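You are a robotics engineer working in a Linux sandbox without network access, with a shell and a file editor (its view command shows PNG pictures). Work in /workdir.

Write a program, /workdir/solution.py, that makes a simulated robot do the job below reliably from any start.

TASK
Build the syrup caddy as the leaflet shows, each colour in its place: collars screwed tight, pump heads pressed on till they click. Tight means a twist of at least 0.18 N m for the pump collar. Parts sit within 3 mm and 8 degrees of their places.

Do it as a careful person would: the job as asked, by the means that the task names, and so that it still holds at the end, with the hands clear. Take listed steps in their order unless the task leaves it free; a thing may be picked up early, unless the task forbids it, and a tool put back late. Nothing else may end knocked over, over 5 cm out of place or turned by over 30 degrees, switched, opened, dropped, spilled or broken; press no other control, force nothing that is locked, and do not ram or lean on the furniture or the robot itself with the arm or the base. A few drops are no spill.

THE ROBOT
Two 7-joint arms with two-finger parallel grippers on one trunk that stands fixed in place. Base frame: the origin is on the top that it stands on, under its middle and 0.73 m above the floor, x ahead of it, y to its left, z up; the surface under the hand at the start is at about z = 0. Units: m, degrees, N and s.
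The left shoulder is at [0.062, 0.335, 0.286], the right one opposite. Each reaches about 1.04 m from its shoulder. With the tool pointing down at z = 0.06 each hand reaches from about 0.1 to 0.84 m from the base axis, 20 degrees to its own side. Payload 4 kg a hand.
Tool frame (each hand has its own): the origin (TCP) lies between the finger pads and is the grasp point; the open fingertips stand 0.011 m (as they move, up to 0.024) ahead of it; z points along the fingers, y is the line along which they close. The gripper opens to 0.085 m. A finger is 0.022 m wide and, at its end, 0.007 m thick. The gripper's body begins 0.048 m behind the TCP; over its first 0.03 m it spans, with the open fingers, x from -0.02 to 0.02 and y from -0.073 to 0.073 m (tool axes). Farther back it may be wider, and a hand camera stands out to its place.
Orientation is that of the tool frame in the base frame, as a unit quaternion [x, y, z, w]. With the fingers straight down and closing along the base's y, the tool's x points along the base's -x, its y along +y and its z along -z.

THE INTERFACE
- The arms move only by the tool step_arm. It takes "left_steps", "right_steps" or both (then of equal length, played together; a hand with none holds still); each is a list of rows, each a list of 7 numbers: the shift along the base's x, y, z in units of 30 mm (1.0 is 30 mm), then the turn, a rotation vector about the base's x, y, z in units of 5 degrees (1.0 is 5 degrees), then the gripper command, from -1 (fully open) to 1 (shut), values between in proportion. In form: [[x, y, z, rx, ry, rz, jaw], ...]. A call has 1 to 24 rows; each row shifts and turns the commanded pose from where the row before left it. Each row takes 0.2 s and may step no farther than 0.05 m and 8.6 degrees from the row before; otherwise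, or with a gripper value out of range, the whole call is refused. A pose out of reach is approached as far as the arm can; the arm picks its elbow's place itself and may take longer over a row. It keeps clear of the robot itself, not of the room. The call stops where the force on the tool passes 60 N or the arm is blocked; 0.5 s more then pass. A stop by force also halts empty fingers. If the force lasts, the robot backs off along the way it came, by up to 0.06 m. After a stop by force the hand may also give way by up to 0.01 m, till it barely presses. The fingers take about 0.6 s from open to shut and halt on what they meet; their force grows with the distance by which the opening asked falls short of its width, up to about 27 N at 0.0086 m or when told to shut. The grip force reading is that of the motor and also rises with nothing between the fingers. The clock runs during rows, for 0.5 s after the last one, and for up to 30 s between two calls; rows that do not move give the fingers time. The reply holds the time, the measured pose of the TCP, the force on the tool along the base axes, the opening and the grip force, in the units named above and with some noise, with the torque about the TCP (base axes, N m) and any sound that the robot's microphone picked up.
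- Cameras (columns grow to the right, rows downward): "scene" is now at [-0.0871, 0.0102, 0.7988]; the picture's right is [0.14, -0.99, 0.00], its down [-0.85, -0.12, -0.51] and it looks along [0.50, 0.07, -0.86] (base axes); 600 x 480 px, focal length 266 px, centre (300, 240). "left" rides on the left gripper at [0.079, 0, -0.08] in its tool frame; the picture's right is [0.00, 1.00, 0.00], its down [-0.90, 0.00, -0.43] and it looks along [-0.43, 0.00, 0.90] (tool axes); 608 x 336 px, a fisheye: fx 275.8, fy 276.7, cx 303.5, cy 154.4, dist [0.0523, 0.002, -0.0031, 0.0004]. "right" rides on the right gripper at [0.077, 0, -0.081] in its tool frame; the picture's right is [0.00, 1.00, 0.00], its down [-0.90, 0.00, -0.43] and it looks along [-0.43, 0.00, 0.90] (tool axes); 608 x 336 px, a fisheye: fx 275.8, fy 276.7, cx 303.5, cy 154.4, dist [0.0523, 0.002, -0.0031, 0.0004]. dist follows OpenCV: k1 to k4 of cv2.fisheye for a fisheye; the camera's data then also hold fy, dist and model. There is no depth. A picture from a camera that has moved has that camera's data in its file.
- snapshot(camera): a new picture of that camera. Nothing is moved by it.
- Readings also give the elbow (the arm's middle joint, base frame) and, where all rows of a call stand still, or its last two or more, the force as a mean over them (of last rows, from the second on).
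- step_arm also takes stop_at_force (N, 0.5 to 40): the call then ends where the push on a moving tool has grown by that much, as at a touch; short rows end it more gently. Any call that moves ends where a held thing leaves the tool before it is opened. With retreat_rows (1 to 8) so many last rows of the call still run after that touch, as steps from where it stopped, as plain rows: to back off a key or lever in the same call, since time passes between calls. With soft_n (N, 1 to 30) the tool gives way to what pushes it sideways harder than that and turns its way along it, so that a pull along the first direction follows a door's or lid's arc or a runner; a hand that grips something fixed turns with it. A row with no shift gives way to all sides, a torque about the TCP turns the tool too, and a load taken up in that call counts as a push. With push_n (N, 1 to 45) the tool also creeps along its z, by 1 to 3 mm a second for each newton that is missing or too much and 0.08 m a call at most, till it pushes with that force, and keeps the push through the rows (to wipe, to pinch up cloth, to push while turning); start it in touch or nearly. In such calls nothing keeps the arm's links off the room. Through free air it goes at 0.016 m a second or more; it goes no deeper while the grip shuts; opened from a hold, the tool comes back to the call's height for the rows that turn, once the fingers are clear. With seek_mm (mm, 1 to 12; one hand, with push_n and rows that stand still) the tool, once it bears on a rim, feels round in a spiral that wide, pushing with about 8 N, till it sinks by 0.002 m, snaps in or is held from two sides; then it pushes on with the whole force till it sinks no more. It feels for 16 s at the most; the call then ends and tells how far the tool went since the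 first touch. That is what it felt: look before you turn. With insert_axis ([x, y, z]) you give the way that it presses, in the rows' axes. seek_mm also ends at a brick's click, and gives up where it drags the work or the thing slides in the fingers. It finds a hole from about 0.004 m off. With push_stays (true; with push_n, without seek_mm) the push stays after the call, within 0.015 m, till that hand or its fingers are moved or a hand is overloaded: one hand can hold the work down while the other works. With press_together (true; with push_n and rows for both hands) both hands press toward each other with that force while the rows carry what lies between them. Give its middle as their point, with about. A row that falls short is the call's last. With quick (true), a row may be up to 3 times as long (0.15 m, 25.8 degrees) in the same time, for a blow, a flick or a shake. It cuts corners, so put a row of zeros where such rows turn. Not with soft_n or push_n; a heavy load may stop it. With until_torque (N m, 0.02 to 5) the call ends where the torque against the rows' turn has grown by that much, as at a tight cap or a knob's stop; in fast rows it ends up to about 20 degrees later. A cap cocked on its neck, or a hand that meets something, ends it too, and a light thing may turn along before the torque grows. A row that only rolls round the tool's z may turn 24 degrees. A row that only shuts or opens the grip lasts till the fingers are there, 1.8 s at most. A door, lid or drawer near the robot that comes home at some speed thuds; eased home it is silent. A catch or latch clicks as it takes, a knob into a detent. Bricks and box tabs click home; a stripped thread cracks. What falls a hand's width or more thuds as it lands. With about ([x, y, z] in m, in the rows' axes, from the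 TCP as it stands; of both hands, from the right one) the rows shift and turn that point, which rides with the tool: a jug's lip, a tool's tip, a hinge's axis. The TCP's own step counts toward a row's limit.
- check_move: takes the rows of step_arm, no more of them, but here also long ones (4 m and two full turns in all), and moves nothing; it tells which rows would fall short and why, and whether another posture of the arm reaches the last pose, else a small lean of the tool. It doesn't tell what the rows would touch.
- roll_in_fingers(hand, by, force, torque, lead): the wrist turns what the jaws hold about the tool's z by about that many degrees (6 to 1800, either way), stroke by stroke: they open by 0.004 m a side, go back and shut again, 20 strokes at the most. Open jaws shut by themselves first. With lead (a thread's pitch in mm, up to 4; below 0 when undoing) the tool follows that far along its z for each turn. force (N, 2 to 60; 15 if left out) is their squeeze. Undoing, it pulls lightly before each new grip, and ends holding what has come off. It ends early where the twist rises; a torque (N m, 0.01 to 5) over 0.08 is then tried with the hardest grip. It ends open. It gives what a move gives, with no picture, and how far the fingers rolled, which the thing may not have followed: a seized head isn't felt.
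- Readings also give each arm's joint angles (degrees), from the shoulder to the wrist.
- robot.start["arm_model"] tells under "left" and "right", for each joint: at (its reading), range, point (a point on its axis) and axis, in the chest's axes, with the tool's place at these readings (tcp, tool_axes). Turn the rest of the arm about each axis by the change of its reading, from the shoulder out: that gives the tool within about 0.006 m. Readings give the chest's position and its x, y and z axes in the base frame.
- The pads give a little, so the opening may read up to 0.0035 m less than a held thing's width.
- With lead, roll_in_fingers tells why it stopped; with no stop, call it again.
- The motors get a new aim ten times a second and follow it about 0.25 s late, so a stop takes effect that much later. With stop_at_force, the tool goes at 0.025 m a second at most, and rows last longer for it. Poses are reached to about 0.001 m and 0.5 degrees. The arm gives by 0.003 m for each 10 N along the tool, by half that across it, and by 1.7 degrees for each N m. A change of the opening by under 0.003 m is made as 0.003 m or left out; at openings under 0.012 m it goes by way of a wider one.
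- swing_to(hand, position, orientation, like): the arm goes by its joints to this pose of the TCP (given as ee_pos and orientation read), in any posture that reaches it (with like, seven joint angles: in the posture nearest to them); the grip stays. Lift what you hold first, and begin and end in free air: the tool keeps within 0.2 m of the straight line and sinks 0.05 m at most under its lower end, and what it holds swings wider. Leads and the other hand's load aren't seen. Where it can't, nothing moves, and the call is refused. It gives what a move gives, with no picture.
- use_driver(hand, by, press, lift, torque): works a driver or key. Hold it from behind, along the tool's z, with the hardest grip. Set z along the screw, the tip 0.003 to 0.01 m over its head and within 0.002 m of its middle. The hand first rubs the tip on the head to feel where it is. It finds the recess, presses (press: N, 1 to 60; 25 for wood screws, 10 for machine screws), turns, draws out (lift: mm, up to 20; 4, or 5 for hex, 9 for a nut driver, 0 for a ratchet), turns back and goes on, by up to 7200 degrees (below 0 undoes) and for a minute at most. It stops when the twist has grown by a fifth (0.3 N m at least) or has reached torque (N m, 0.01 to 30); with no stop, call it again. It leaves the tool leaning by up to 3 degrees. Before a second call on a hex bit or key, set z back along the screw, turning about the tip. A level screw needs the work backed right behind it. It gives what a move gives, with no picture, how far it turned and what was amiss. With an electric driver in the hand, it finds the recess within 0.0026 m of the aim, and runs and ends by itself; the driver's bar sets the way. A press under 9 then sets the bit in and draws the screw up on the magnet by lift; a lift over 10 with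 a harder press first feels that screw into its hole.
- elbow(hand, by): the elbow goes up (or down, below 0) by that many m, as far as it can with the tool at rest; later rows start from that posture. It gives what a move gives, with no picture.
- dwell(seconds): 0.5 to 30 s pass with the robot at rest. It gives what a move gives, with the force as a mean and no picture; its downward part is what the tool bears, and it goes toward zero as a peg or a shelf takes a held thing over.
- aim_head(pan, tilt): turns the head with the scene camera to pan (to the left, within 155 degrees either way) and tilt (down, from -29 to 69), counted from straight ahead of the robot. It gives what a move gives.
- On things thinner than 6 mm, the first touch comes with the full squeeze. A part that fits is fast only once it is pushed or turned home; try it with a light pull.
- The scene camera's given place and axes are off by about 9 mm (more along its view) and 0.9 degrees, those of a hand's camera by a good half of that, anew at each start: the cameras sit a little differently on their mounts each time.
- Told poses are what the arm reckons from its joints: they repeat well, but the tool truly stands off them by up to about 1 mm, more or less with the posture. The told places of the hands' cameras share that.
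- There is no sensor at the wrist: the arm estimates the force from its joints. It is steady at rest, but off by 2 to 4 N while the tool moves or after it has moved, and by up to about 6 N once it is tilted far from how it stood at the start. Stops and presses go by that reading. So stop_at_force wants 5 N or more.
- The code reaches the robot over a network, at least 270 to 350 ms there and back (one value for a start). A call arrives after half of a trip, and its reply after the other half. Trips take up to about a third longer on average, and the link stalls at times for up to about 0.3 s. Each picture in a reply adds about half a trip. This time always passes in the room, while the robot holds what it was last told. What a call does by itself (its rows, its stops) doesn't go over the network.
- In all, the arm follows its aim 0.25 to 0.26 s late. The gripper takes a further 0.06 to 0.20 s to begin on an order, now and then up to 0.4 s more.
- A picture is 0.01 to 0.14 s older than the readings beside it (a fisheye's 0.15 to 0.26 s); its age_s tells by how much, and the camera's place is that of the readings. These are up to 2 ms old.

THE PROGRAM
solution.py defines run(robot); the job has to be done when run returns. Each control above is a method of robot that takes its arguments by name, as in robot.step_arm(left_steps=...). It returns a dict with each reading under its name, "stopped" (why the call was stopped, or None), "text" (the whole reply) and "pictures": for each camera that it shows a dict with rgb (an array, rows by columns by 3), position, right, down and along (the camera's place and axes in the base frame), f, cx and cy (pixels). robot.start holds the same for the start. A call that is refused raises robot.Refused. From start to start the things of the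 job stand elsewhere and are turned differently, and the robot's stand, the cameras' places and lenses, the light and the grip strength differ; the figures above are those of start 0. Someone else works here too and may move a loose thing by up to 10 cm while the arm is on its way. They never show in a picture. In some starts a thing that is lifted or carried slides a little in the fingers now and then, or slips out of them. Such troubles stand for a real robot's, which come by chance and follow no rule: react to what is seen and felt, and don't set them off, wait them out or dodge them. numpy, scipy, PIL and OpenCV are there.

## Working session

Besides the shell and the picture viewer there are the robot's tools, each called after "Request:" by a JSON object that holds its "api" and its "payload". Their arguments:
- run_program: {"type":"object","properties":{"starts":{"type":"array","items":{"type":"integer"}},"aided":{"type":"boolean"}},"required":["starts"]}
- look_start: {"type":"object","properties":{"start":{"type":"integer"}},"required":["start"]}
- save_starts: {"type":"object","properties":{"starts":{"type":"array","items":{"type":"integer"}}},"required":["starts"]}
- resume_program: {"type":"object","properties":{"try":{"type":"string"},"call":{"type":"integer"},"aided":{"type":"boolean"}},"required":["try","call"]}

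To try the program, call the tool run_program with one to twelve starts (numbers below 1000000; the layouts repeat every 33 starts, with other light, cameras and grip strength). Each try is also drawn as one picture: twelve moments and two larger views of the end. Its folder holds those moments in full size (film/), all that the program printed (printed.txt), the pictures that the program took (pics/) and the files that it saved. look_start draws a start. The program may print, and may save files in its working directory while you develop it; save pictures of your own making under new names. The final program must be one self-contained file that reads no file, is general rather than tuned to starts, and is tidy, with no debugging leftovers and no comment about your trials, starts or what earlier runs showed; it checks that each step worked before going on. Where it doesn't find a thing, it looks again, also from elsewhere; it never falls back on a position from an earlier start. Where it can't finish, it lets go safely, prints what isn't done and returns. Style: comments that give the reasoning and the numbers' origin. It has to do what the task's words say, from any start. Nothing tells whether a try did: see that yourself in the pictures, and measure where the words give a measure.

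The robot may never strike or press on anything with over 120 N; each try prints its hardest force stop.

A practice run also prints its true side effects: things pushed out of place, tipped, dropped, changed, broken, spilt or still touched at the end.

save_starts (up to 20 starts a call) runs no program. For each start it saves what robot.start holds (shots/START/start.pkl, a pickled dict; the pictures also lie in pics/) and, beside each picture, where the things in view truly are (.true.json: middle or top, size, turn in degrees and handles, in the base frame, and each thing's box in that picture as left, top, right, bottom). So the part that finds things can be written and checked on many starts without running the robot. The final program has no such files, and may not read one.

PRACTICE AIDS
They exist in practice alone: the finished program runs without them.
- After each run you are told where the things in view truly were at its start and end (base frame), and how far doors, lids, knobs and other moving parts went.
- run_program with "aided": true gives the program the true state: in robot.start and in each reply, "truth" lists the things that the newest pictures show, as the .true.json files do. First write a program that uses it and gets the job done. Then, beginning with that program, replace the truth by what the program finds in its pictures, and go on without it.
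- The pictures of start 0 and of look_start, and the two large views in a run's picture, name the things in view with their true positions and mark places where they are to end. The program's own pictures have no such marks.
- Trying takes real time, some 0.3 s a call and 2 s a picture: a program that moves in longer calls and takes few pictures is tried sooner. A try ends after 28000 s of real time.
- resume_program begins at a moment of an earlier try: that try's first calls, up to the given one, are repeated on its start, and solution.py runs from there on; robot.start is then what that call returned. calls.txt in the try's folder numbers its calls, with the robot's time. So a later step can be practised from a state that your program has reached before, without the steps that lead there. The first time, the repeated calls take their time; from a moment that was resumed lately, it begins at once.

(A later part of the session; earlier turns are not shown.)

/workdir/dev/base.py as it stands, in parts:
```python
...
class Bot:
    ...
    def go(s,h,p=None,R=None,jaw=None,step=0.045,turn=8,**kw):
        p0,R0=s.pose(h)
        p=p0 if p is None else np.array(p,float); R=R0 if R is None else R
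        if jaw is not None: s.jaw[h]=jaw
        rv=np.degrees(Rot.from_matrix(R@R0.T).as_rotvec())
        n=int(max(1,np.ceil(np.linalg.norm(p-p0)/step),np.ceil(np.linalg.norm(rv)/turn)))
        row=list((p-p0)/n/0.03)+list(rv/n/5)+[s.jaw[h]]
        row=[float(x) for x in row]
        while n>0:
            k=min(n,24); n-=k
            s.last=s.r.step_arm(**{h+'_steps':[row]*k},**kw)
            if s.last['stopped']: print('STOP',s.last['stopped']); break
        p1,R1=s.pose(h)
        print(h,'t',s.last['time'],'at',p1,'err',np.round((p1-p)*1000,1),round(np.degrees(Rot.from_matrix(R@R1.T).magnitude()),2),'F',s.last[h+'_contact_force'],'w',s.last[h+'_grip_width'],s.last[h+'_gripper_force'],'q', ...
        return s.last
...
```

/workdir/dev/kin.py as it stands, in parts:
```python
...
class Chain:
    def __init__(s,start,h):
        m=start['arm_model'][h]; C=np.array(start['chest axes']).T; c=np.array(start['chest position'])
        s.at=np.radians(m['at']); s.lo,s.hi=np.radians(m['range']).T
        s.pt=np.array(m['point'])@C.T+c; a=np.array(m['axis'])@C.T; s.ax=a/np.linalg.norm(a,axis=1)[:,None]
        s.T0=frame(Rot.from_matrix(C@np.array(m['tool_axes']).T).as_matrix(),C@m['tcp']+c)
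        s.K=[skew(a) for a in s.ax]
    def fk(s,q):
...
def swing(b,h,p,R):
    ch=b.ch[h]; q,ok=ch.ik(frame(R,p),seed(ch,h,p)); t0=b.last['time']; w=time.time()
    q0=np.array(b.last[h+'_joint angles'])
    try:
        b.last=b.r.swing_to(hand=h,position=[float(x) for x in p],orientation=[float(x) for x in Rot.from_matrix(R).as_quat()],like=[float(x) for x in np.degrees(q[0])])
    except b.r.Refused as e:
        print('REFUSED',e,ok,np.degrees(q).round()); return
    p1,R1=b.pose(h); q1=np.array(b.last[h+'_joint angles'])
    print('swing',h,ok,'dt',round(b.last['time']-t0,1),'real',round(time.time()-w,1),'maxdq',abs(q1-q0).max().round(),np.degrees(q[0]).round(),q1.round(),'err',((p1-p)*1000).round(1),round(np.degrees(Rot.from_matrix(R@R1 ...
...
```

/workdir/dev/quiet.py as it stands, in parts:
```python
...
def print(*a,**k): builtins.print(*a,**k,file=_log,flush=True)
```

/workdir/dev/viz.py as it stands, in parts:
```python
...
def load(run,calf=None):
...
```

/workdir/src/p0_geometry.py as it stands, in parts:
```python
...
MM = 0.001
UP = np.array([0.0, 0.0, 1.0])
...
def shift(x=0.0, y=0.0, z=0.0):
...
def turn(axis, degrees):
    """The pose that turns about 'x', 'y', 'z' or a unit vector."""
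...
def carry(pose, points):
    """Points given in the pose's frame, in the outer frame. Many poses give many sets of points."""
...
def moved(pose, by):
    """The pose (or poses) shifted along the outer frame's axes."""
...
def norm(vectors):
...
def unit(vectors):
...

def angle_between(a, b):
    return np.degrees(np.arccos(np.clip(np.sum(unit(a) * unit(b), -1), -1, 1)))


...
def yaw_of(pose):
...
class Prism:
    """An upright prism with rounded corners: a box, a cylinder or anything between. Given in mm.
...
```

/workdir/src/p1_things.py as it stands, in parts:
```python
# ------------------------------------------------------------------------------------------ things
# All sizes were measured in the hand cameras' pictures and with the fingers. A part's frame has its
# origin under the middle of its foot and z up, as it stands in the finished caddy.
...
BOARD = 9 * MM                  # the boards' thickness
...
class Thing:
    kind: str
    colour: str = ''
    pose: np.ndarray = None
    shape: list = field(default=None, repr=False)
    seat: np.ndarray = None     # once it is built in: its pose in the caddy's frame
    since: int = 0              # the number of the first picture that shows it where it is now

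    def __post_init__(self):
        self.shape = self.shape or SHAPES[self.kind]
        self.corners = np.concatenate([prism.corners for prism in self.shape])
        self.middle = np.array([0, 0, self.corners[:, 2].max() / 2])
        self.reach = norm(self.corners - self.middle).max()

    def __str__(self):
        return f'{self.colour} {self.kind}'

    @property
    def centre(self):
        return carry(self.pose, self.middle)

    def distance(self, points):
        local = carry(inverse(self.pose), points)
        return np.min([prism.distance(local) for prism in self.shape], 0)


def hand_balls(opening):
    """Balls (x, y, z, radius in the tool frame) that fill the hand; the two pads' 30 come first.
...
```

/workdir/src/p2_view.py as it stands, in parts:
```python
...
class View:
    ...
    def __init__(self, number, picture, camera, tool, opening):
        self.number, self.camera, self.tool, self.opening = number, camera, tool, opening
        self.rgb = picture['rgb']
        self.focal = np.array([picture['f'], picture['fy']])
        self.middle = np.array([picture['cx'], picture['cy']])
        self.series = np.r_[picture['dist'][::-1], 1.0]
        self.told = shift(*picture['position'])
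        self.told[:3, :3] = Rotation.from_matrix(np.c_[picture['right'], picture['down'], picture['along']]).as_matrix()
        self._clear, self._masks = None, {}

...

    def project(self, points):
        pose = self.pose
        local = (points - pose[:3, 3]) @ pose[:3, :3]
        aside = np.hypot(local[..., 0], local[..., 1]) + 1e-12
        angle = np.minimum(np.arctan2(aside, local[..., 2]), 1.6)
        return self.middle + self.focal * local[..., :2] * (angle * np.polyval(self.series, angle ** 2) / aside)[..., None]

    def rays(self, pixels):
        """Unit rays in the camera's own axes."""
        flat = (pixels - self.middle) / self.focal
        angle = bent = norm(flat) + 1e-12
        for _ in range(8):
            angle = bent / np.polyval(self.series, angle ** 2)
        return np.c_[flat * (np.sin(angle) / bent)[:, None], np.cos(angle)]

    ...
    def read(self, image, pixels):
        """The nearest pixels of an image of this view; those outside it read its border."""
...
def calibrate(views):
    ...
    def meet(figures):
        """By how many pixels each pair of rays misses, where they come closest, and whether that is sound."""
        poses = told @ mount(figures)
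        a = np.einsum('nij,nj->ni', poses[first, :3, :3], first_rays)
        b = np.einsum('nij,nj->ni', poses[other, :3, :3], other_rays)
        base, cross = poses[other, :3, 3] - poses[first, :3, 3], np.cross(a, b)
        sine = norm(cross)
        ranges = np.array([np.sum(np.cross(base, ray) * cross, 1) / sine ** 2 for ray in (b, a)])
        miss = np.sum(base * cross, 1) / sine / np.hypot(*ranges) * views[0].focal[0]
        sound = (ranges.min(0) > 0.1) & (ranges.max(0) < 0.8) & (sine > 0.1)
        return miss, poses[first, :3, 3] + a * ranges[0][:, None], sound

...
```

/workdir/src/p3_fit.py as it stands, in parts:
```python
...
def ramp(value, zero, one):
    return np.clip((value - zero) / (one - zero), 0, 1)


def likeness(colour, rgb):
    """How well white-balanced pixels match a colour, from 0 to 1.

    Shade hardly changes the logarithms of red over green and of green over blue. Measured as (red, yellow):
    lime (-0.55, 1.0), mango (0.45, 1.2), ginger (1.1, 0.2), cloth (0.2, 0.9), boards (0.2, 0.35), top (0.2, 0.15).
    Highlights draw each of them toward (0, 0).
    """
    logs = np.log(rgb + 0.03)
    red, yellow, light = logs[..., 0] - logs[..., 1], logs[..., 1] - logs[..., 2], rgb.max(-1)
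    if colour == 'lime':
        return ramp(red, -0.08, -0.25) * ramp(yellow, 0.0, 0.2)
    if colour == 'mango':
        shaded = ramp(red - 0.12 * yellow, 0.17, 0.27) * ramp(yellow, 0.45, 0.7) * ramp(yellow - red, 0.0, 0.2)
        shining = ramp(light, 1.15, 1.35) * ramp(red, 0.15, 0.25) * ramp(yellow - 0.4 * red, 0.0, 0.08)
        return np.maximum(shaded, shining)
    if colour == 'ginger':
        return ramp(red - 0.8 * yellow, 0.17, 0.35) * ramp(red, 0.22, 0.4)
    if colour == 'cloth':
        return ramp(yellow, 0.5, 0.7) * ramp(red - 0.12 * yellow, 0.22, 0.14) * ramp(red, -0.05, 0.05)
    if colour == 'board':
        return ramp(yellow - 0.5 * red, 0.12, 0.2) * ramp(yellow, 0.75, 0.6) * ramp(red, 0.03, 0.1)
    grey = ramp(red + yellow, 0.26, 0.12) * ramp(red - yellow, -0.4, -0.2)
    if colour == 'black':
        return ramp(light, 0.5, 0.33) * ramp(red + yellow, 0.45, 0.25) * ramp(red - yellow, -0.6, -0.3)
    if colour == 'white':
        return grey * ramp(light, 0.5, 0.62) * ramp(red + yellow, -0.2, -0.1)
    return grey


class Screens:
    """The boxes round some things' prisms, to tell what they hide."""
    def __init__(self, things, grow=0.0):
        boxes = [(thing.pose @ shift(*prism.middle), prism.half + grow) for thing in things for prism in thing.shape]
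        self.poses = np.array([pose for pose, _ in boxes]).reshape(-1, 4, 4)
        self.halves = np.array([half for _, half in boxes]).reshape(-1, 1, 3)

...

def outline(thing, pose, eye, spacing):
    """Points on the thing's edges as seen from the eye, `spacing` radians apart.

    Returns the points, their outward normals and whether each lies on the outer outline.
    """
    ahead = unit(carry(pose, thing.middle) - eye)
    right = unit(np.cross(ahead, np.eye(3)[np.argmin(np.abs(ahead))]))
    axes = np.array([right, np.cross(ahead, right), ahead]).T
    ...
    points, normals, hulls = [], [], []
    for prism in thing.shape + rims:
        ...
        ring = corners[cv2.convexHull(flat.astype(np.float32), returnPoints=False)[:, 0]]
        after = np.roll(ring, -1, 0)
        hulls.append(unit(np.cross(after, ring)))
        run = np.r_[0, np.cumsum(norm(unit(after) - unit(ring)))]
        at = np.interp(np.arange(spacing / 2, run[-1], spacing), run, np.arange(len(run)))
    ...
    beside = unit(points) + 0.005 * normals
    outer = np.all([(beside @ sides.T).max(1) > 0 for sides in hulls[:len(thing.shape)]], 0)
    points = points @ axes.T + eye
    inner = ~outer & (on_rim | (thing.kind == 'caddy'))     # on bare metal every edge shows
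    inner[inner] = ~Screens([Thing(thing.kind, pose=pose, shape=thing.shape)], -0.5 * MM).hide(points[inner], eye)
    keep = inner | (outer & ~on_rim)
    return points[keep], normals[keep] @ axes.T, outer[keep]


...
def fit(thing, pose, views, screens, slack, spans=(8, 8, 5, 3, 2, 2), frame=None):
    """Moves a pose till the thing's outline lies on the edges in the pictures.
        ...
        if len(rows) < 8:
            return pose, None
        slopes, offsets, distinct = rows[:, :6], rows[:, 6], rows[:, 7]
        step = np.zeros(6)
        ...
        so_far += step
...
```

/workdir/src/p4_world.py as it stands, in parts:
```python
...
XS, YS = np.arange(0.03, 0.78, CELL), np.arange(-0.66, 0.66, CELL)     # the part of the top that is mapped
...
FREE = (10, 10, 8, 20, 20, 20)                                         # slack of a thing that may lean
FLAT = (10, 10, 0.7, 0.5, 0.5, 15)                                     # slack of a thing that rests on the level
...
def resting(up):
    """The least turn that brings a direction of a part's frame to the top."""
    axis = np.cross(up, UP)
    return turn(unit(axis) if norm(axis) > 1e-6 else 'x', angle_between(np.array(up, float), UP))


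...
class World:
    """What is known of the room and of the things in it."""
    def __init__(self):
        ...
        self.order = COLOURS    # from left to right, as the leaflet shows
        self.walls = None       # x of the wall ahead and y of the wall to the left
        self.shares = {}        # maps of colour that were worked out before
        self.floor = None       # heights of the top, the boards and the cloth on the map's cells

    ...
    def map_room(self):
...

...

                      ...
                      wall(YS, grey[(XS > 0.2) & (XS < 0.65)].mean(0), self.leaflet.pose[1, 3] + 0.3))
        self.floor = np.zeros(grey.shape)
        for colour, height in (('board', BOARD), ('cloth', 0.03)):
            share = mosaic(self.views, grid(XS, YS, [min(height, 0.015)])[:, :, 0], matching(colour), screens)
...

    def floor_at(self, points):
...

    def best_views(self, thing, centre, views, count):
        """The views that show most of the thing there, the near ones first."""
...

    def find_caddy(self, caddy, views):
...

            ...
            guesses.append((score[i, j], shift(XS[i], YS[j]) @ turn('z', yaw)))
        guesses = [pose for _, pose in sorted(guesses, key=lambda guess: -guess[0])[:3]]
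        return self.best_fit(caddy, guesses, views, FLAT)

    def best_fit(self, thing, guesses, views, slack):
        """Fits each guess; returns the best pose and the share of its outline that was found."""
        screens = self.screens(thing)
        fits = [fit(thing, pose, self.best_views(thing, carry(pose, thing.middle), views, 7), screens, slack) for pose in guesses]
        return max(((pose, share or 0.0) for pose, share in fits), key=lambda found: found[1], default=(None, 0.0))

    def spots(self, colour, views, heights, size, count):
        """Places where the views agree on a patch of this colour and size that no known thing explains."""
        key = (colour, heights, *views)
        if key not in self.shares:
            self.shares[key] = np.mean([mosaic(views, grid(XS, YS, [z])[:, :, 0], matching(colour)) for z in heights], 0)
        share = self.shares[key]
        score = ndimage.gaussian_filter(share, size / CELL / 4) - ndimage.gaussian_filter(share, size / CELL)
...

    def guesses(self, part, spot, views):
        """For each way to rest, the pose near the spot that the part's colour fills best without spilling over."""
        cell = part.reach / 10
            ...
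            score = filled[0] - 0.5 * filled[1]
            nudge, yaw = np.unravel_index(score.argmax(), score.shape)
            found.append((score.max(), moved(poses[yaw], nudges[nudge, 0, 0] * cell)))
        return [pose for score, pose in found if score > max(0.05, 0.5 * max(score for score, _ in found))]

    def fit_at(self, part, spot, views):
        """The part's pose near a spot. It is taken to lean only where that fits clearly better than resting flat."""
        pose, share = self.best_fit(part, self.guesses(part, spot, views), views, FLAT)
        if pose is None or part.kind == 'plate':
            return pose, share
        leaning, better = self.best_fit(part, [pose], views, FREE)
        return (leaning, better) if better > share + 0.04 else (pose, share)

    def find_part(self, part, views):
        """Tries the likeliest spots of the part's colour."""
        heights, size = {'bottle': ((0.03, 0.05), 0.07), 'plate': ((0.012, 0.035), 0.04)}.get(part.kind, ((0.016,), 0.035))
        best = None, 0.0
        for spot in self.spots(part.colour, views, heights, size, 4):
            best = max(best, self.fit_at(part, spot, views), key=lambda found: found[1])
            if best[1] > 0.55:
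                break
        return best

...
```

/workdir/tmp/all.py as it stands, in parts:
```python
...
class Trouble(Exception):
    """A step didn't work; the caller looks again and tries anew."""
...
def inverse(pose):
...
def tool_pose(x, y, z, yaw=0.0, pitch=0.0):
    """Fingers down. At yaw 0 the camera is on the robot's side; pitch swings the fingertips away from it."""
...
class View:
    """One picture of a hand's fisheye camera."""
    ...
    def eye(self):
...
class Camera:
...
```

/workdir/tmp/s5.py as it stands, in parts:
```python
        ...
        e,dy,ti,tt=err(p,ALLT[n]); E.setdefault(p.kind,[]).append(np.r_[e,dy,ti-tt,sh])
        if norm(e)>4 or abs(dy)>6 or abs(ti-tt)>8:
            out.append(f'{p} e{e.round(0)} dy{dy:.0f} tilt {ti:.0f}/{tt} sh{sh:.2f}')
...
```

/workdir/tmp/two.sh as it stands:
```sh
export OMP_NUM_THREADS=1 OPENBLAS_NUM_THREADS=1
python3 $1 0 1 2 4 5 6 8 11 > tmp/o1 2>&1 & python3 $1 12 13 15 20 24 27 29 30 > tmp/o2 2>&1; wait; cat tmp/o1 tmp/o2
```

View /workdir/tmp/a0.png

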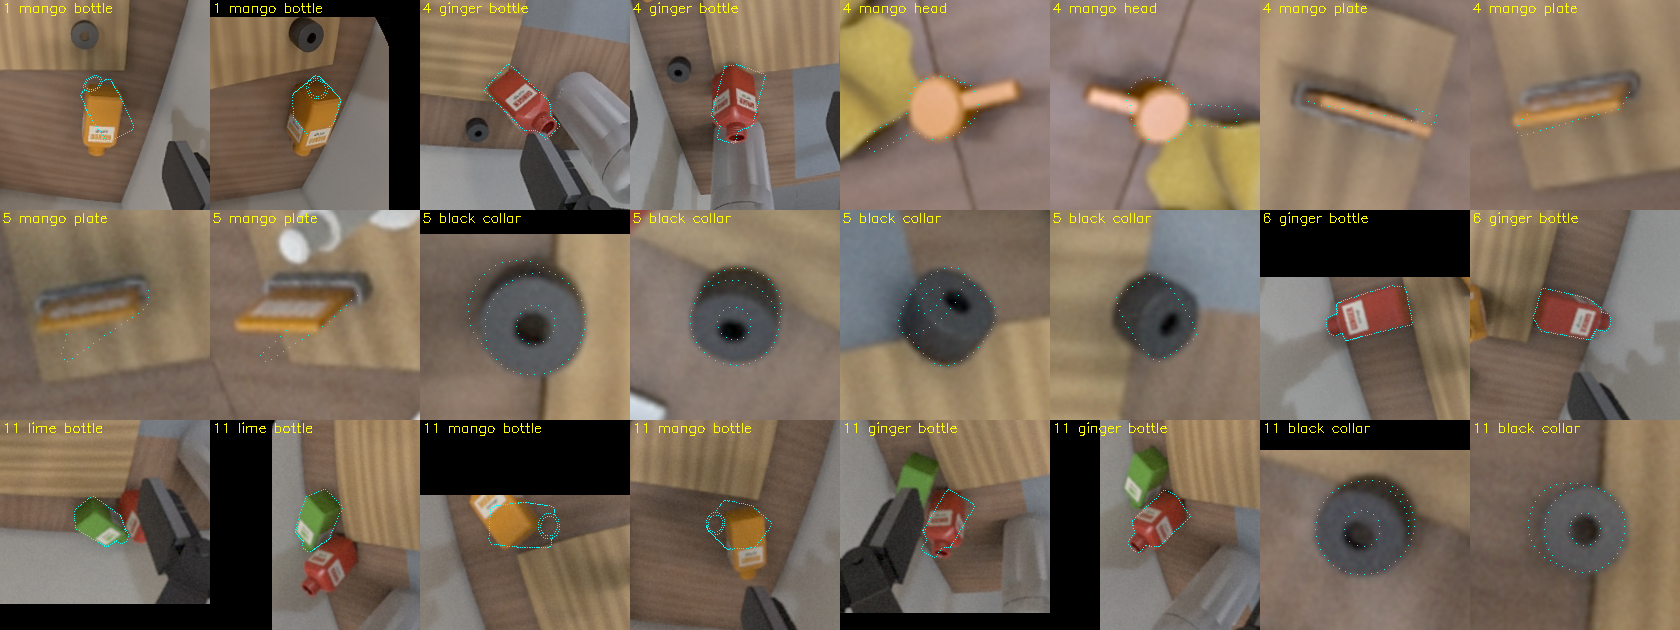

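View /workdir/tmp/a12.png

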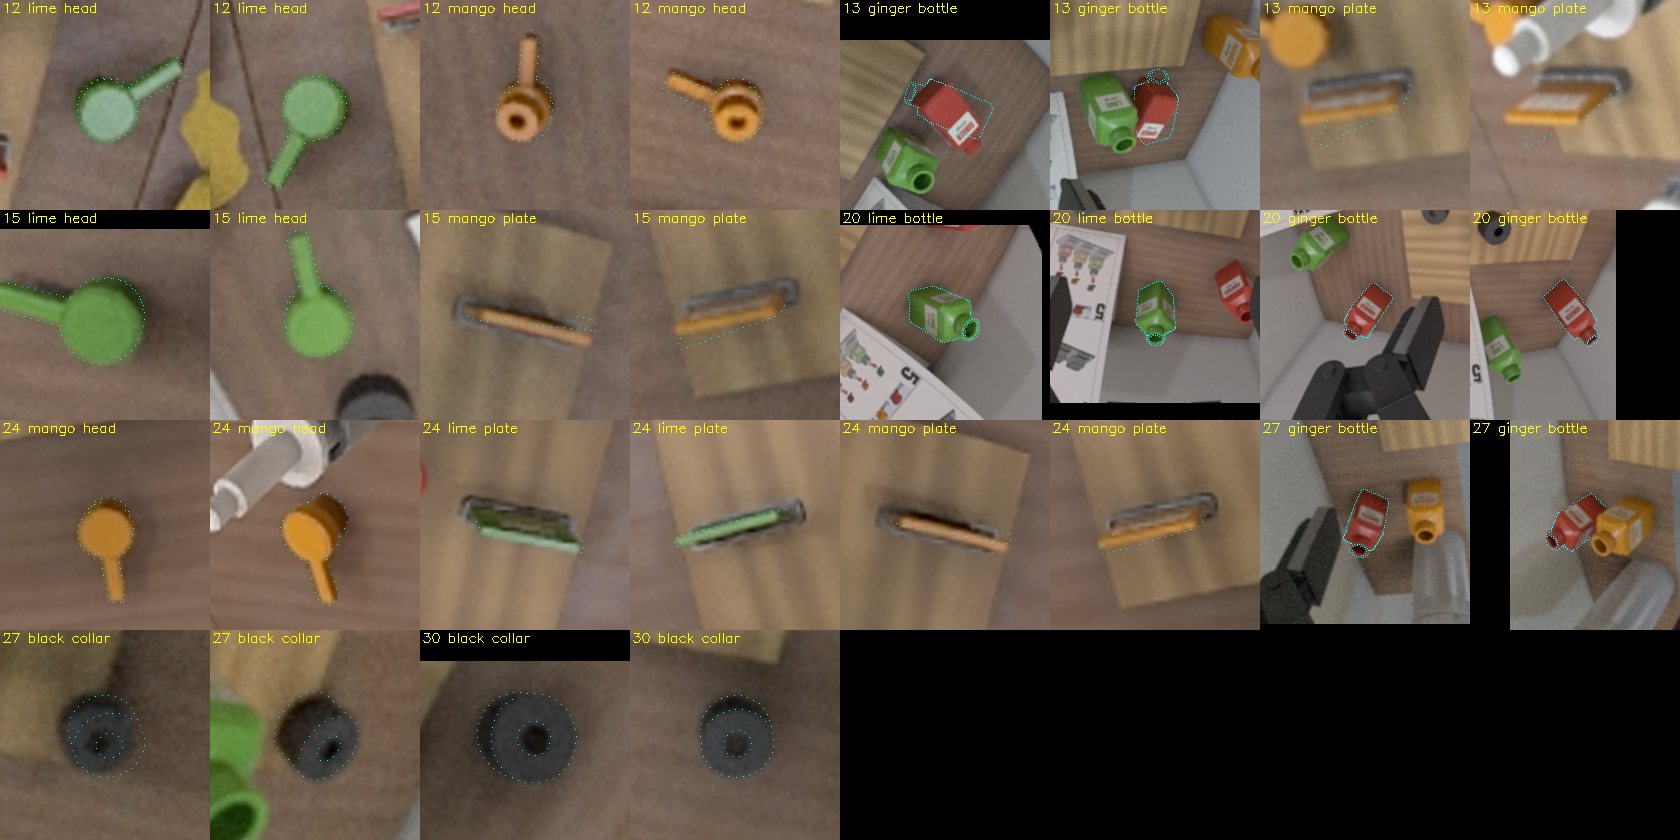

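```bash
cd /workdir; python3 - <<'E'
s=open('src/p0_geometry.py').read()
s=s.replace('''def angle_between(''','''def cross(a, b):
    """As np.cross, but several times quicker on small arrays."""
    return a[..., [1, 2, 0]] * b[..., [2, 0, 1]] - a[..., [2, 0, 1]] * b[..., [1, 2, 0]]


def angle_between(''')
open('src/p0_geometry.py','w').write(s)

s=open('src/p2_view.py').read()
s=s.replace("base, cross = poses[other, :3, 3] - poses[first, :3, 3], np.cross(a, b)","base, across = poses[other, :3, 3] - poses[first, :3, 3], cross(a, b)").replace("sine = norm(cross)","sine = norm(across)").replace("np.sum(np.cross(base, ray) * cross, 1)","np.sum(cross(base, ray) * across, 1)").replace("np.sum(base * cross, 1)","np.sum(base * across, 1)")
a=s.index("    def project(self"); b=s.index("    def rays(")
s=s[:a]+'''    def project(self, points):
        pose = self.pose.astype(np.float32)
        x, y, z = pose[:3, :3].T @ (points.reshape(-1, 3).T.astype(np.float32) - pose[:3, 3:])
        aside = np.sqrt(x * x + y * y) + 1e-12
        angle = np.minimum(np.arctan2(aside, z), 1.6)
        scale = angle * np.polyval(self.series, angle * angle) / aside
        return (self.middle + self.focal * np.stack([x * scale, y * scale], -1)).reshape(*points.shape[:-1], 2)

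'''+s[b:]
s=s.replace("self.series = np.r_[picture['dist'][::-1], 1.0]","self.series = np.r_[picture['dist'][::-1], 1.0].astype(np.float32)")
s=s.replace("self.focal = np.array([picture['f'], picture['fy']])","self.focal = np.array([picture['f'], picture['fy']], np.float32)").replace("self.middle = np.array([picture['cx'], picture['cy']])","self.middle = np.array([picture['cx'], picture['cy']], np.float32)")
open('src/p2_view.py','w').write(s)

s=open('src/p3_fit.py').read()
s=s.replace("np.cross(","cross(")
s=s.replace("    red, yellow, light = logs[..., 0] - logs[..., 1], logs[..., 1] - logs[..., 2], rgb.max(-1)\n","    red, yellow = logs[..., 0] - logs[..., 1], logs[..., 1] - logs[..., 2]\n    light = np.maximum(rgb[..., 0], rgb[..., 1])\n")
s=s.replace("    return np.clip((value - zero) / (one - zero), 0, 1)","    return np.minimum(np.maximum((value - zero) / (one - zero), 0), 1)")
a=s.index("        self.halves = np.array"); b=s.index("def outline(")
s=s[:a]+'''        self.halves = np.array([half for _, half in boxes]).reshape(-1, 3)

    def hide(self, points, eye):
        if not len(points):
            return np.zeros(0, bool)
        # Only the boxes that reach into the cone from the eye to the points need testing.
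        to_boxes, ahead = self.poses[:, :3, 3] - eye, unit(points.mean(0) - eye)
        widths = np.degrees(np.pi / 2 * norm(self.halves) / norm(to_boxes))
        near = angle_between(to_boxes, ahead) < widths + angle_between(points - eye, ahead).max()
        axes, halves = self.poses[near, :3, :3].transpose(2, 0, 1), self.halves[near].T[..., None]
        start, way = -np.sum(axes * to_boxes[near], -1, keepdims=True), axes @ (points - eye).T + 1e-12
        a, b = (-halves - start) / way, (halves - start) / way
        enter, leave = np.minimum(a, b).max(0), np.maximum(a, b).min(0)
        return ((enter < leave) & (enter < 1) & (leave > 0)).any(0)


'''+s[b:]
s=s.replace("after = np.roll(ring, -1, 0)","after = np.concatenate([ring[1:], ring[:1]])")
s=s.replace("run = np.r_[0, np.cumsum(norm(unit(after) - unit(ring)))]","run = np.append(0, np.cumsum(norm(unit(after) - unit(ring))))")
s=s.replace("outer = np.all([(beside @ sides.T).max(1) > 0 for sides in hulls[:len(thing.shape)]], 0)","outer = np.all([(sides @ beside.T).max(0) > 0 for sides in hulls[:len(thing.shape)]], 0)")
s=s.replace("""    inner[inner] = ~Screens([Thing(thing.kind, pose=pose, shape=thing.shape)], -0.5 * MM).hide(points[inner], eye)
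""","""    if thing.kind in ('caddy', 'pump'):                     # only these hide some of their own inner edges
        inner[inner] = ~Screens([thing.placed(pose)], -0.5 * MM).hide(points[inner], eye)
""")
open('src/p3_fit.py','w').write(s)

s=open('src/p1_things.py').read()
s=s.replace('''    def distance(self, points):
        local''','''    def placed(self, pose):
        """A stand-in for this thing at another pose."""
        return Thing(self.kind, self.colour, pose, self.shape)

    def distance(self, points):
        local''')
open('src/p1_things.py','w').write(s)

s=open('src/p4_world.py').read()
s=s.replace("axis = np.cross(up, UP)","axis = cross(np.array(up, float), UP)")
a=s.index("    def best_fit("); b=s.index("    def spots(")
s=s[:a]+'''    def best_fit(self, thing, guesses, views, slack):
        """Fits each guess; returns the best pose and the share of its outline that was found."""
        if not guesses:
            return None, 0.0
        screens = self.screens(thing)
        views = self.best_views(thing, carry(guesses[0], thing.middle), views, 7)
        if len(guesses) > 3:
            rough = [fit(thing, pose, views[:5], screens, slack, (8, 5, 3)) for pose in guesses]
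            guesses = [pose for pose, _ in sorted(rough, key=lambda found: -found[1])[:3]]
        return max((fit(thing, pose, views, screens, slack) for pose in guesses), key=lambda found: found[1])

'''+s[b:]
s=s.replace("return self.best_fit(caddy, guesses, views, FLAT)","return self.best_fit(caddy, guesses[:1], views, FLAT)")
s=s.replace("""        guesses = [pose for _, pose in sorted(guesses, key=lambda guess: -guess[0])[:3]]
        return self.best_fit(caddy, guesses[:1], views, FLAT)""","""        return self.best_fit(caddy, [max(guesses, key=lambda guess: guess[0])[1]], views, FLAT)""")
s=s.replace("""            nudge, yaw = np.unravel_index(score.argmax(), score.shape)
            found.append((score.max(), moved(poses[yaw], nudges[nudge, 0, 0] * cell)))
""","""            best = score.max(0)
            peaks = np.flatnonzero(best == ndimage.maximum_filter1d(best, 5, mode='wrap'))
            for yaw in peaks[np.argsort(-best[peaks])][:3]:
                found.append((best[yaw], moved(poses[yaw], nudges[score[:, yaw].argmax(), 0, 0] * cell)))
""")
s=s.replace("        return [pose for score, pose in found if score > max(0.05, 0.5 * max(score for score, _ in found))]","""        found.sort(key=lambda guess: -guess[0])
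        return [pose for score, pose in found[:7] if score > max(0.03, 0.45 * found[0][0])]""")
s=s.replace('"""For each way to rest, the pose near','"""For each way to rest, the poses near')
a=s.index("    def fit_at("); b=s.index("    def find_part(")
s=s[:a]+'''    def fit_at(self, part, spot, views):
        """The part's pose near a spot. It is taken to lean only where that fits clearly better than resting flat."""
        guesses = self.guesses(part, spot, views)
        pose, share = self.best_fit(part, guesses, views, FLAT)
        if pose is None or part.kind == 'plate':
            return pose, share
        starts = [pose] + guesses[:1]
        # On a board's edge a part leans away from the board.
        centre, ring = carry(pose, part.middle), Prism(0, 0, 2).corners / MM
        uphill = np.minimum(self.floor_at(centre + 0.8 * part.reach * ring), BOARD) @ ring
        if norm(uphill) > BOARD:
            lean = turn(unit(cross(uphill, UP)), np.degrees(BOARD / part.reach))
            starts.append(shift(*centre[:2], part.middle[2] + BOARD / 2) @ lean @ turn('z', yaw_of(pose)) @ shift(*-part.middle))
        leaning, better = self.best_fit(part, starts, views, FREE)
        return (leaning, better) if better > share + 0.04 else (pose, share)

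'''+s[b:]
s=s.replace("if best[1] > 0.55:","if best[1] > 0.5:")
open('src/p4_world.py','w').write(s)
s=open('src/p3_fit.py').read().replace("            return pose, None\n","            return pose, 0.0\n"); open('src/p3_fit.py','w').write(s)
E
sed -i "s/if norm(e)>4 or abs(dy)>6 or abs(ti-tt)>8/if norm(e)>5.5 or abs(dy)>8 or abs(ti-tt)>10/" tmp/s5.py
rm -f tmp/*.png; time sh tmp/two.sh tmp/s5.py
```

```text
0 18.9 
1 20.7 mango bottle e[-26.  -1.  -0.] dy0 tilt 90/88 sh0.35
2 20.6 
4 22.9 mango head e[  2. -26.  -1.] dy-168 tilt 0/0 sh0.48
5 18.2 mango plate e[4. 6. 0.] dy26 tilt 0/0 sh0.22
6 18.8 
8 17.3 
11 30.2 lime bottle e[-2.  5.  1.] dy0 tilt 88/88 sh0.47 | mango bottle e[-30. -10.   1.] dy0 tilt 88/88 sh0.41
bottle med [-0.08 -0.21  0.94  0.    0.33  0.61] mad [0.47 0.61 0.49 0.3  0.18 0.03] min share [0.35 0.41 0.47 0.54]
pump med [0.1  0.08 0.32 0.   0.13 0.76] mad [0.67 0.61 0.12 0.   0.06 0.03] min share [0.66 0.66 0.67 0.68]
head med [-0.31 -0.56 -0.58 -0.05  0.09  0.66] mad [0.58 0.64 0.29 0.75 0.03 0.04] min share [0.48 0.56 0.62 0.62]
plate med [ 0.02 -0.02  0.04  0.28  0.14  0.51] mad [0.92 0.69 0.06 0.89 0.04 0.04] min share [0.22 0.35 0.43 0.43]
collar med [-0.    0.01 -0.63  0.    0.12  0.64] mad [0.47 0.5  0.29 0.   0.07 0.04] min share [0.48 0.48 0.49 0.5 ]
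12 17.6 lime head e[-0. -2. -2.] dy-1 tilt 13/0 sh0.71
13 19.7 mango plate e[6. 5. 0.] dy21 tilt 0/0 sh0.24
15 18.5 mango plate e[ 2.  0. -0.] dy8 tilt 0/0 sh0.34
20 17.1 ginger bottle e[3. 5. 1.] dy3 tilt 0/0 sh0.73
24 21.9 
27 17.4 ginger bottle e[-5.  4.  1.] dy1 tilt 0/0 sh0.56 | black collar e[ 6. 11. -9.] dy0 tilt 0/0 sh0.56
29 17.2 
30 17.5 
bottle med [0.89 0.24 0.96 0.   0.29 0.63] mad [0.74 0.82 0.29 0.4  0.11 0.04] min share [0.53 0.54 0.56 0.56]
pump med [ 0.32 -0.31  0.31  0.    0.11  0.76] mad [1.02 0.65 0.19 0.   0.04 0.03] min share [0.69 0.69 0.71 0.71]
head med [ 0.27 -1.11 -0.66 -0.03  0.09  0.68] mad [0.8  0.68 0.4  0.94 0.05 0.04] min share [0.53 0.54 0.55 0.58]
plate med [ 0.89 -0.31 -0.04  0.3   0.1   0.49] mad [0.68 0.65 0.08 1.24 0.04 0.04] min share [0.24 0.34 0.35 0.43]
collar med [ 0.64 -0.21 -0.86  0.    0.1   0.63] mad [0.36 0.34 0.33 0.   0.07 0.03] min share [0.41 0.49 0.54 0.56]
real	3m28.053s
user	6m10.653s
sys	0m3.177s
```

```bash
cd /workdir
cat > tmp/s8.py <<'E'
import sys,pickle; sys.path.insert(0,'/workdir/dev')
exec(open('/workdir/dev/base.py').read()+open('/workdir/dev/kin.py').read())
np.set_printoptions(suppress=True,linewidth=150)
for n in (0,7):
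  st=pickle.load(open(f'/workdir/shots/{n}/start.pkl','rb'))
  for h in('left','right'):
    c=Chain(st,h); T,P,A=c.fk(np.zeros(7)); print(n,h); print(np.c_[P[0].round(4),A[0].round(3)]); print(T[0].round(4)[:3])
    if n: break
E
python3 tmp/s8.py; grep -n -i "roll\|stroke" runs/006_start0/calls.txt | cut -c1-300 | head; grep -i "strokes" runs/006_start0/printed.txt | cut -c1-500
```

```text
0 left
[[ 0.0602  0.3302  0.1576  0.      0.     -1.    ]
 [ 0.0602  0.3356  0.2859  0.      1.      0.    ]
 [ 0.0602  0.3419  0.4963  0.      0.      1.    ]
 [ 0.0601  0.3355  0.7066  0.      1.      0.    ]
 [ 0.0602  0.3292  0.915   0.     -0.      1.    ]
 [ 0.0601  0.3291  1.021   0.      1.      0.    ]
 [ 0.0601  0.3288  1.1885  0.     -0.      1.    ]]
[[-1.     -0.0002  0.      0.0601]
 [ 0.0002 -1.     -0.0001  0.3287]
 [ 0.     -0.0001  1.      1.3305]]
0 right
[[ 0.06   -0.3298  0.1576  0.      0.      1.    ]
 [ 0.06   -0.3352  0.2859  0.      1.      0.    ]
 [ 0.0601 -0.3415  0.4963 -0.     -0.     -1.    ]
 [ 0.0601 -0.3352  0.7067  0.      1.     -0.    ]
 [ 0.0601 -0.3288  0.9151 -0.     -0.     -1.    ]
 [ 0.0602 -0.3287  1.0211  0.      1.     -0.    ]
 [ 0.0602 -0.3285  1.1885 -0.     -0.     -1.    ]]
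[[-1.     -0.0001  0.0001  0.0601]
 [ 0.0001 -1.      0.0001 -0.3285]
 [ 0.0001  0.0001  1.      1.3306]]
7 left
[[ 0.0602  0.33    0.1576  0.      0.     -1.    ]
 [ 0.0602  0.3354  0.2859  0.      1.      0.    ]
 [ 0.0602  0.3417  0.4963 -0.     -0.      1.    ]
 [ 0.0602  0.3353  0.7067  0.      1.      0.    ]
 [ 0.0601  0.3289  0.9151 -0.     -0.      1.    ]
 [ 0.0601  0.3288  1.021   0.      1.     -0.    ]
 [ 0.0601  0.3286  1.1885 -0.      0.      1.    ]]
[[-1.     -0.0002 -0.0001  0.0601]
 [ 0.0002 -1.      0.0001  0.3287]
 [-0.0001  0.0001  1.      1.3305]]
67:67 253.5 s roll_in_fingers
69:69 295.7 s roll_in_fingers
roll | None | [0.3404, -0.0251, 0.1404] F [-0.3, -0.1, -0.7] T [0.06, -0.07, -0.09] w 0.0525 0.1 [('time', 253.5), ('fingers rolled', 720.0), ('strokes', 6)]
roll | the twist at the wrist rose to the torque asked for | [0.3395, -0.0244, 0.1382] F [-0.1, 1.5, -0.8] T [-0.29, -0.05, 0.05] w 0.0533 0.1 [('time', 295.7), ('fingers rolled', 355.0), ('strokes', 5)]
```

```bash
cd /workdir; cat > src/p5_arm.py <<'E'


# ---------------------------------------------------------------------------------------- the arms

class Chain:
    """An arm's kinematics, in radians. Its joints turn about z and y by turns when it points straight up."""

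    def __init__(self, model, chest):
        self.at = np.radians(model['at'])
        self.limits = np.radians(model['range']).T
        self.points, self.axes = carry(chest, np.array(model['point'])), unit(np.array(model['axis']) @ chest[:3, :3].T)
        tool = shift(*model['tcp'])
        tool[:3, :3] = Rotation.from_matrix(np.transpose(model['tool_axes'])).as_matrix()
        self.tool = chest @ tool
        (self.raised,), (points,), (axes,) = self.forward(np.zeros((1, 7)))
        self.shoulder, self.signs = points[1], np.rint(axes.sum(1))
        self.lengths = np.diff(np.r_[points[1::2, 2], self.raised[2, 3]])      # upper arm, forearm, wrist to TCP

    def forward(self, joints):
        """For rows of joint angles: the tool's poses, and a point on each joint's axis with that axis."""
        pose, points, axes = np.tile(np.eye(4), (len(joints), 1, 1)), [], []
        for point, axis, angles in zip(self.points, self.axes, (joints - self.at).T):
            points.append(pose[:, :3, :3] @ point + pose[:, :3, 3])
            axes.append(pose[:, :3, :3] @ axis)
            pose[:, :3, :3] = pose[:, :3, :3] @ Rotation.from_rotvec(angles[:, None] * axis).as_matrix()
            pose[:, :3, 3] = points[-1] - pose[:, :3, :3] @ point
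        return pose @ self.tool, np.stack(points, 1), np.stack(axes, 1)

    def solve(self, tools):
        """Joint angles for tool poses, with the elbow on top, and by how many degrees they stay within their range."""
        upper, fore, hand = self.lengths
        x, y, z = (tools[:, :3, 3] - hand * tools[:, :3, 2] - self.shoulder).T
        bend = np.arccos(np.clip((x * x + y * y + z * z - upper ** 2 - fore ** 2) / (2 * upper * fore), -1, 1))
        pan, lift = np.arctan2(y, x), np.arctan2(np.hypot(x, y), z) - np.arctan2(fore * np.sin(bend), upper + fore * np.cos(bend))
        forearm = Rotation.from_euler('ZY', np.c_[pan, lift + bend]).as_matrix()
        wrist = np.swapaxes(forearm, 1, 2) @ tools[:, :3, :3] @ self.raised[:3, :3].T
        way = np.where(wrist[:, 0, 2] < -0.4 * np.abs(wrist[:, 1, 2]), -1, 1)   # keeps the forearm's roll small
        joints = self.signs * np.c_[pan, lift, 0 * pan, bend, np.arctan2(way * wrist[:, 1, 2], way * wrist[:, 0, 2]),
                                    way * np.arccos(wrist[:, 2, 2].clip(-1, 1)), np.arctan2(way * wrist[:, 2, 1], -way * wrist[:, 2, 0])]
        for _ in range(4):      # the links' small sideways offsets are left to Newton's method
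            reached, points, axes = self.forward(joints)
            error = np.c_[tools[:, :3, 3] - reached[:, :3, 3],
                          cross(reached[:, :3, :3].swapaxes(1, 2), tools[:, :3, :3].swapaxes(1, 2)).sum(1) / 2]
            rates = np.concatenate([cross(axes, reached[:, None, :3, 3] - points), axes], 2)
            rates[:, 2] = 0
            joints = joints + (rates @ np.linalg.solve(rates.swapaxes(1, 2) @ rates + 1e-5 * np.eye(6), error[..., None]))[..., 0]
        # The robot shifts its elbow when a joint nears an end; a straight wrist or elbow makes it swing too.
        room = np.c_[joints - self.limits[0], self.limits[1] - joints, np.abs(joints[:, [3, 5]]) - 0.15].min(1)
        return joints, np.where(norm(error) < MM, np.degrees(room), -90)

    def balls(self, joints):
        """The tool's poses, and balls that fill the arm from the middle of the upper arm to the hand."""
        tools, points, _ = self.forward(joints)
        knots = [points[:, 2], points[:, 3], points[:, 5], tools[:, :3, 3] - 0.18 * tools[:, :3, 2]]
        centres = np.concatenate([np.linspace(a, b, count, axis=1) for a, b, count in zip(knots, knots[1:], (4, 8, 4))], 1)
        return tools, np.concatenate([centres, np.full((*centres.shape[:2], 1), 0.05)], 2)


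def carry_balls(poses, balls):
    return np.concatenate([carry(poses, balls[..., :3]), np.broadcast_to(balls[..., 3:], (len(poses), balls.shape[-2], 1))], 2)


def rod(start, end, width):
    """An obstacle in the shape of a round bar; the width is in mm."""
    return Thing('robot', pose=shift(*start) @ inverse(resting(end - start)),
                 shape=[Prism(-width / 2, norm(end - start) / MM + width / 2, width)])


class Arm:
    """One arm with its hand and camera, and the calls that move it."""

    def __init__(self, name, robot, readings, world):
        self.name, self.robot, self.readings, self.world = name, robot, readings, world
        chest = shift(*readings['chest position'])
        chest[:3, :3] = np.transpose(readings['chest axes'])
        self.chain = Chain(readings['arm_model'][name], chest)
        self.side = np.sign(self.chain.shoulder[1])
        self.park = tool_pose(0.33, 0.31 * self.side, 0.40, 180)
        self.camera = Camera()
        self.other = None
        self.jaw = -1.0
        self.held = self.grasp = self.width = None      # the part in the hand, the tool's pose in its frame, its width

    @property
    def tool(self):
        pose = shift(*self.readings[f'{self.name}_ee_pos'])
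        pose[:3, :3] = Rotation.from_quat(self.readings[f'{self.name}_orientation']).as_matrix()
        return pose

    @property
    def joints(self):
        return np.radians(self.readings[f'{self.name}_joint angles'])

    @property
    def opening(self):
        return self.readings[f'{self.name}_grip_width']

    def outline(self, joints):
        """The arm and hand in a posture, as obstacles for the other arm."""
        (tool,), (points,), _ = self.chain.forward(joints[None])
        hand = Thing('robot', pose=tool, shape=[Prism(-90, 24, 44, 150), Prism(-180, -75, 160, 100, x=20)])
        knots = [points[1], points[3], points[5], tool[:3, 3] - 0.18 * tool[:3, 2]]
        return [rod(a, b, 105) for a, b in zip(knots, knots[1:])] + [hand]

    def load(self):
        """Balls in the tool's frame that stand for the hand and for what it holds."""
        balls = hand_balls(self.opening)
        if self.held is None:
            return balls
        corners = carry(inverse(self.grasp), self.held.corners[::3])
        return np.r_[balls, np.c_[corners, np.full(len(corners), 2 * MM)]]

    def call(self, control, **arguments):
        """Runs a control and keeps its readings. Raises if the part in the hand got lost meanwhile."""
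        try:
            reply = getattr(self.robot, control)(**arguments)
        except self.robot.Refused as refusal:
            raise Trouble(f'{control} was refused: {refusal}') from None
        self.readings.update(reply)
        if self.held is not None:
            part = self.held
            part.pose = self.tool @ inverse(self.grasp)
            if self.opening < self.width - 5 * MM or 'left the' in (reply['stopped'] or ''):
                self.held, part.sure = None, False
                raise Trouble(f'the {part} slipped out of the fingers')
        return reply

    def rows(self, target, step):
        start = self.tool
        move = target[:3, 3] - start[:3, 3]
        spin = Rotation.from_matrix(target[:3, :3] @ start[:3, :3].T).as_rotvec(degrees=True)
        count = int(max(norm(move) / step, norm(spin) / 6)) + 1
        return [np.r_[move / count / 0.03, spin / count / 5, self.jaw].tolist()] * count

    def line(self, target, step=0.04, **options):
        """Moves the tool in a straight line, `step` a row. Returns the last reply."""
        rows = self.rows(target, step)
        for first in range(0, len(rows), 24):
            reply = self.call('step_arm', **{f'{self.name}_steps': rows[first:first + 24]}, **options)
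            if reply['stopped']:
                break
        return reply

    def go(self, target, within=0.5 * MM, **options):
        """A straight move that has to arrive. Rows count from the last aim, so a second try takes out what is left."""
        for _ in range(3):
            if norm(target[:3, 3] - self.tool[:3, 3]) < within and np.abs(target - self.tool).max() < max(0.006, 5 * within):
                return
            stopped = self.line(target, **options)['stopped']
            if stopped:
                raise Trouble(f'the {self.name} hand was stopped: {stopped}')
        if norm(target[:3, 3] - self.tool[:3, 3]) > within + 2 * MM:
            raise Trouble(f"the {self.name} hand doesn't get to its place")

    def grip(self, opening):
        self.jaw = float(np.clip(1 - 2 * opening / 0.085, -1, 1))
        self.call('step_arm', **{f'{self.name}_steps': [[0, 0, 0, 0, 0, 0, self.jaw]]})

    def swing(self, joints):
        (tool,), _, _ = self.chain.forward(joints[None])
        stopped = self.call('swing_to', hand=self.name, position=tool[:3, 3].tolist(), like=np.degrees(joints).tolist(),
                            orientation=Rotation.from_matrix(tool[:3, :3]).as_quat().tolist())['stopped']
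        if stopped:
            raise Trouble(f'the {self.name} arm was stopped: {stopped}')

    def path_is_free(self, start, end, obstacles):
        """Whether a swing keeps 20 mm from everything, or at least nearly as far as its two ends are."""
        joints = np.linspace(start, end, int(np.degrees(np.abs(end - start).max()) / 3) + 3)
        tools, links = self.chain.balls(joints)
        gaps = self.world.clearance(np.concatenate([links, carry_balls(tools, self.load())], 1), obstacles)
        sag = min(tools[0, 2, 3], tools[-1, 2, 3]) - tools[:, 2, 3].min()
        return gaps.min() > min(0.02, gaps[0] - 2 * MM, gaps[-1] - 2 * MM) and sag < 0.04 and np.all(joints < self.chain.limits[1])

    def travel(self, target):
        """Swings the tool to a pose in free air, by way of another posture if the direct way is barred."""
        (end,), (room,) = self.chain.solve(target[None])
        if room < 0:
            raise Trouble(f"the {self.name} arm can't reach there")
        if np.degrees(np.abs(end - self.joints).max()) < 1:
            return
        obstacles = [thing for thing in self.world.things if thing is not self.held] + self.other.outline(self.other.joints)
        random, refusals = np.random.default_rng(0), 0
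        for spread in np.r_[0, np.linspace(0.1, 0.8, 120)]:
            start = self.joints
            via = (start + end) / 2 + spread * random.normal(size=7) * (1, 0.7, 0, 0.7, 0.3, 0.5, 1)
            legs = [end] if spread == 0 else [via.clip(self.chain.limits[0] + 0.1, self.chain.limits[1] - 0.1), end]
            if all(self.path_is_free(a, b, obstacles) for a, b in zip([start] + legs, legs)):
                try:
                    for joints in legs:
                        self.swing(joints)
                    return
                except Trouble as trouble:
                    refusals += 1
                    if 'refused' not in str(trouble) or refusals > 4:
                        raise
        raise Trouble(f'no free way for the {self.name} arm')

    def raised(self, tools, balls=None):
        """The tool's poses lifted till the hand and its load pass over all that stands on the top."""
        balls = carry_balls(tools.reshape(-1, 4, 4), self.load() if balls is None else balls)
        lift = (self.world.skyline(self.held) - (balls[..., 2] - balls[..., 3]).min(1)).clip(0)
        return moved(tools, np.outer(lift, UP).reshape(tools.shape[:-2] + (3,)))

    def rise(self):
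        self.go(self.raised(self.tool), within=10 * MM)

    def rest(self):
        self.rise()
        self.travel(self.park)

    def look(self):
        """Takes a picture. A fisheye's picture is up to 0.26 s old, less than the pause that ends each move."""
        picture = self.robot.snapshot(camera=self.name)['pictures'][self.name]
        view = View(len(self.world.views), picture, self.camera, self.tool, self.opening)
        self.world.views.append(view)
        return view
E
python3 - <<'E'
s=open('/workdir/src/p4_world.py').read()
s=s.replace('''    def best_views(''','''    def skyline(self, held=None):
        """The height at which things are carried: 25 mm over the tallest loose thing."""
        return 0.025 + max([0.147] + [carry(thing.pose, thing.corners)[:, 2].max() for thing in self.things
                                      if thing.colour and thing is not held and thing.pose[2, 3] < 0.16])

    def clearance(self, balls, things):
        """For each row of balls, their least distance from the top, the walls and the things (50 mm at most)."""
        centres, radii = balls[..., :3], balls[..., 3]
        gaps = np.minimum(centres[..., 2] - self.floor_at(centres), 1.0)
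        for axis, wall in enumerate(self.walls):
            gaps = np.minimum(gaps, wall - 6 * MM - centres[..., axis])     # a wall is found to about a map cell
        low, high = centres.min((0, 1)), centres.max((0, 1))
        for thing in things:
            if norm(thing.centre - thing.centre.clip(low, high)) < thing.reach + 0.1:
                near = norm(centres - thing.centre) < thing.reach + radii + 0.05
                gaps[near] = np.minimum(gaps[near], thing.distance(centres[near]))
        return (gaps - radii).min(-1).clip(None, 0.05)

    def best_views(''')
s=s.replace("        self.walls = None       # x of the wall ahead and y of the wall to the left","        self.walls = (9, 9)     # x of the wall ahead and y of the wall to the left")
s=s.replace("        self.floor = None       # heights of the top, the boards and the cloth on the map's cells","        self.floor = np.zeros((len(XS), len(YS)))       # heights of the top, the boards and the cloth")
s=s.replace("        self.floor = np.zeros(grey.shape)\n","")
open('/workdir/src/p4_world.py','w').write(s)
s=open('/workdir/src/p1_things.py').read()
s=s.replace("    since: int = 0 ","    sure: bool = False          # whether its pose can be relied on\n    since: int = 0 ")
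open('/workdir/src/p1_things.py','w').write(s)
E
cat > tmp/s9.py <<'E'
import sys; sys.path.insert(0,'/workdir/dev')
from off import *
st=pickle.load(open('shots/0/start.pkl','rb'))
for h in('left','right'):
    a=Arm(h,None,st,World()); print(a.chain.lengths,a.chain.signs)
    r=np.random.default_rng(0); T=np.array([tool_pose(r.uniform(.1,.7),r.uniform(-.4,.4),r.uniform(0,.4),r.uniform(-180,180),r.uniform(-60,60)) for _ in range(2000)])
    t=time.time(); q,room=a.chain.solve(T); print(time.time()-t,(room>0).mean(),(room==-90).mean(),np.abs(a.chain.forward(q[room>0])[0]-T[room>0]).max())
    print(np.degrees(a.chain.solve(a.tool[None])[0]).round(),np.degrees(a.joints),np.degrees(a.chain.solve(a.park[None])[0]).round())
E
python3 tmp/s9.py
```

```text
[0.42071992 0.31437989 0.3095001 ] [-1.  1.  1.  1.  1.  1.  1.]
0.06472468376159668 0.6505 0.248 3.487204554603052e-05
[[ 36.  28.   0.  81.   0.  71. 144.]] [ 23.6  29.1 -19.7  80.8   9.9  71.8 135.9] [[ 4. -6.  0. 95.  0. 91. -4.]]
[0.42082317 0.31434602 0.30950072] [ 1.  1. -1.  1. -1.  1. -1.]
0.06162714958190918 0.645 0.254 1.5509541061442533e-06
[[ -21.   19.    0.   87.   -0.   73. -159.]] [  11.8   23.3   48.5   88.7  -17.9   76.  -141.3] [[ 4. -6.  0. 95.  0. 91. -4.]]
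```

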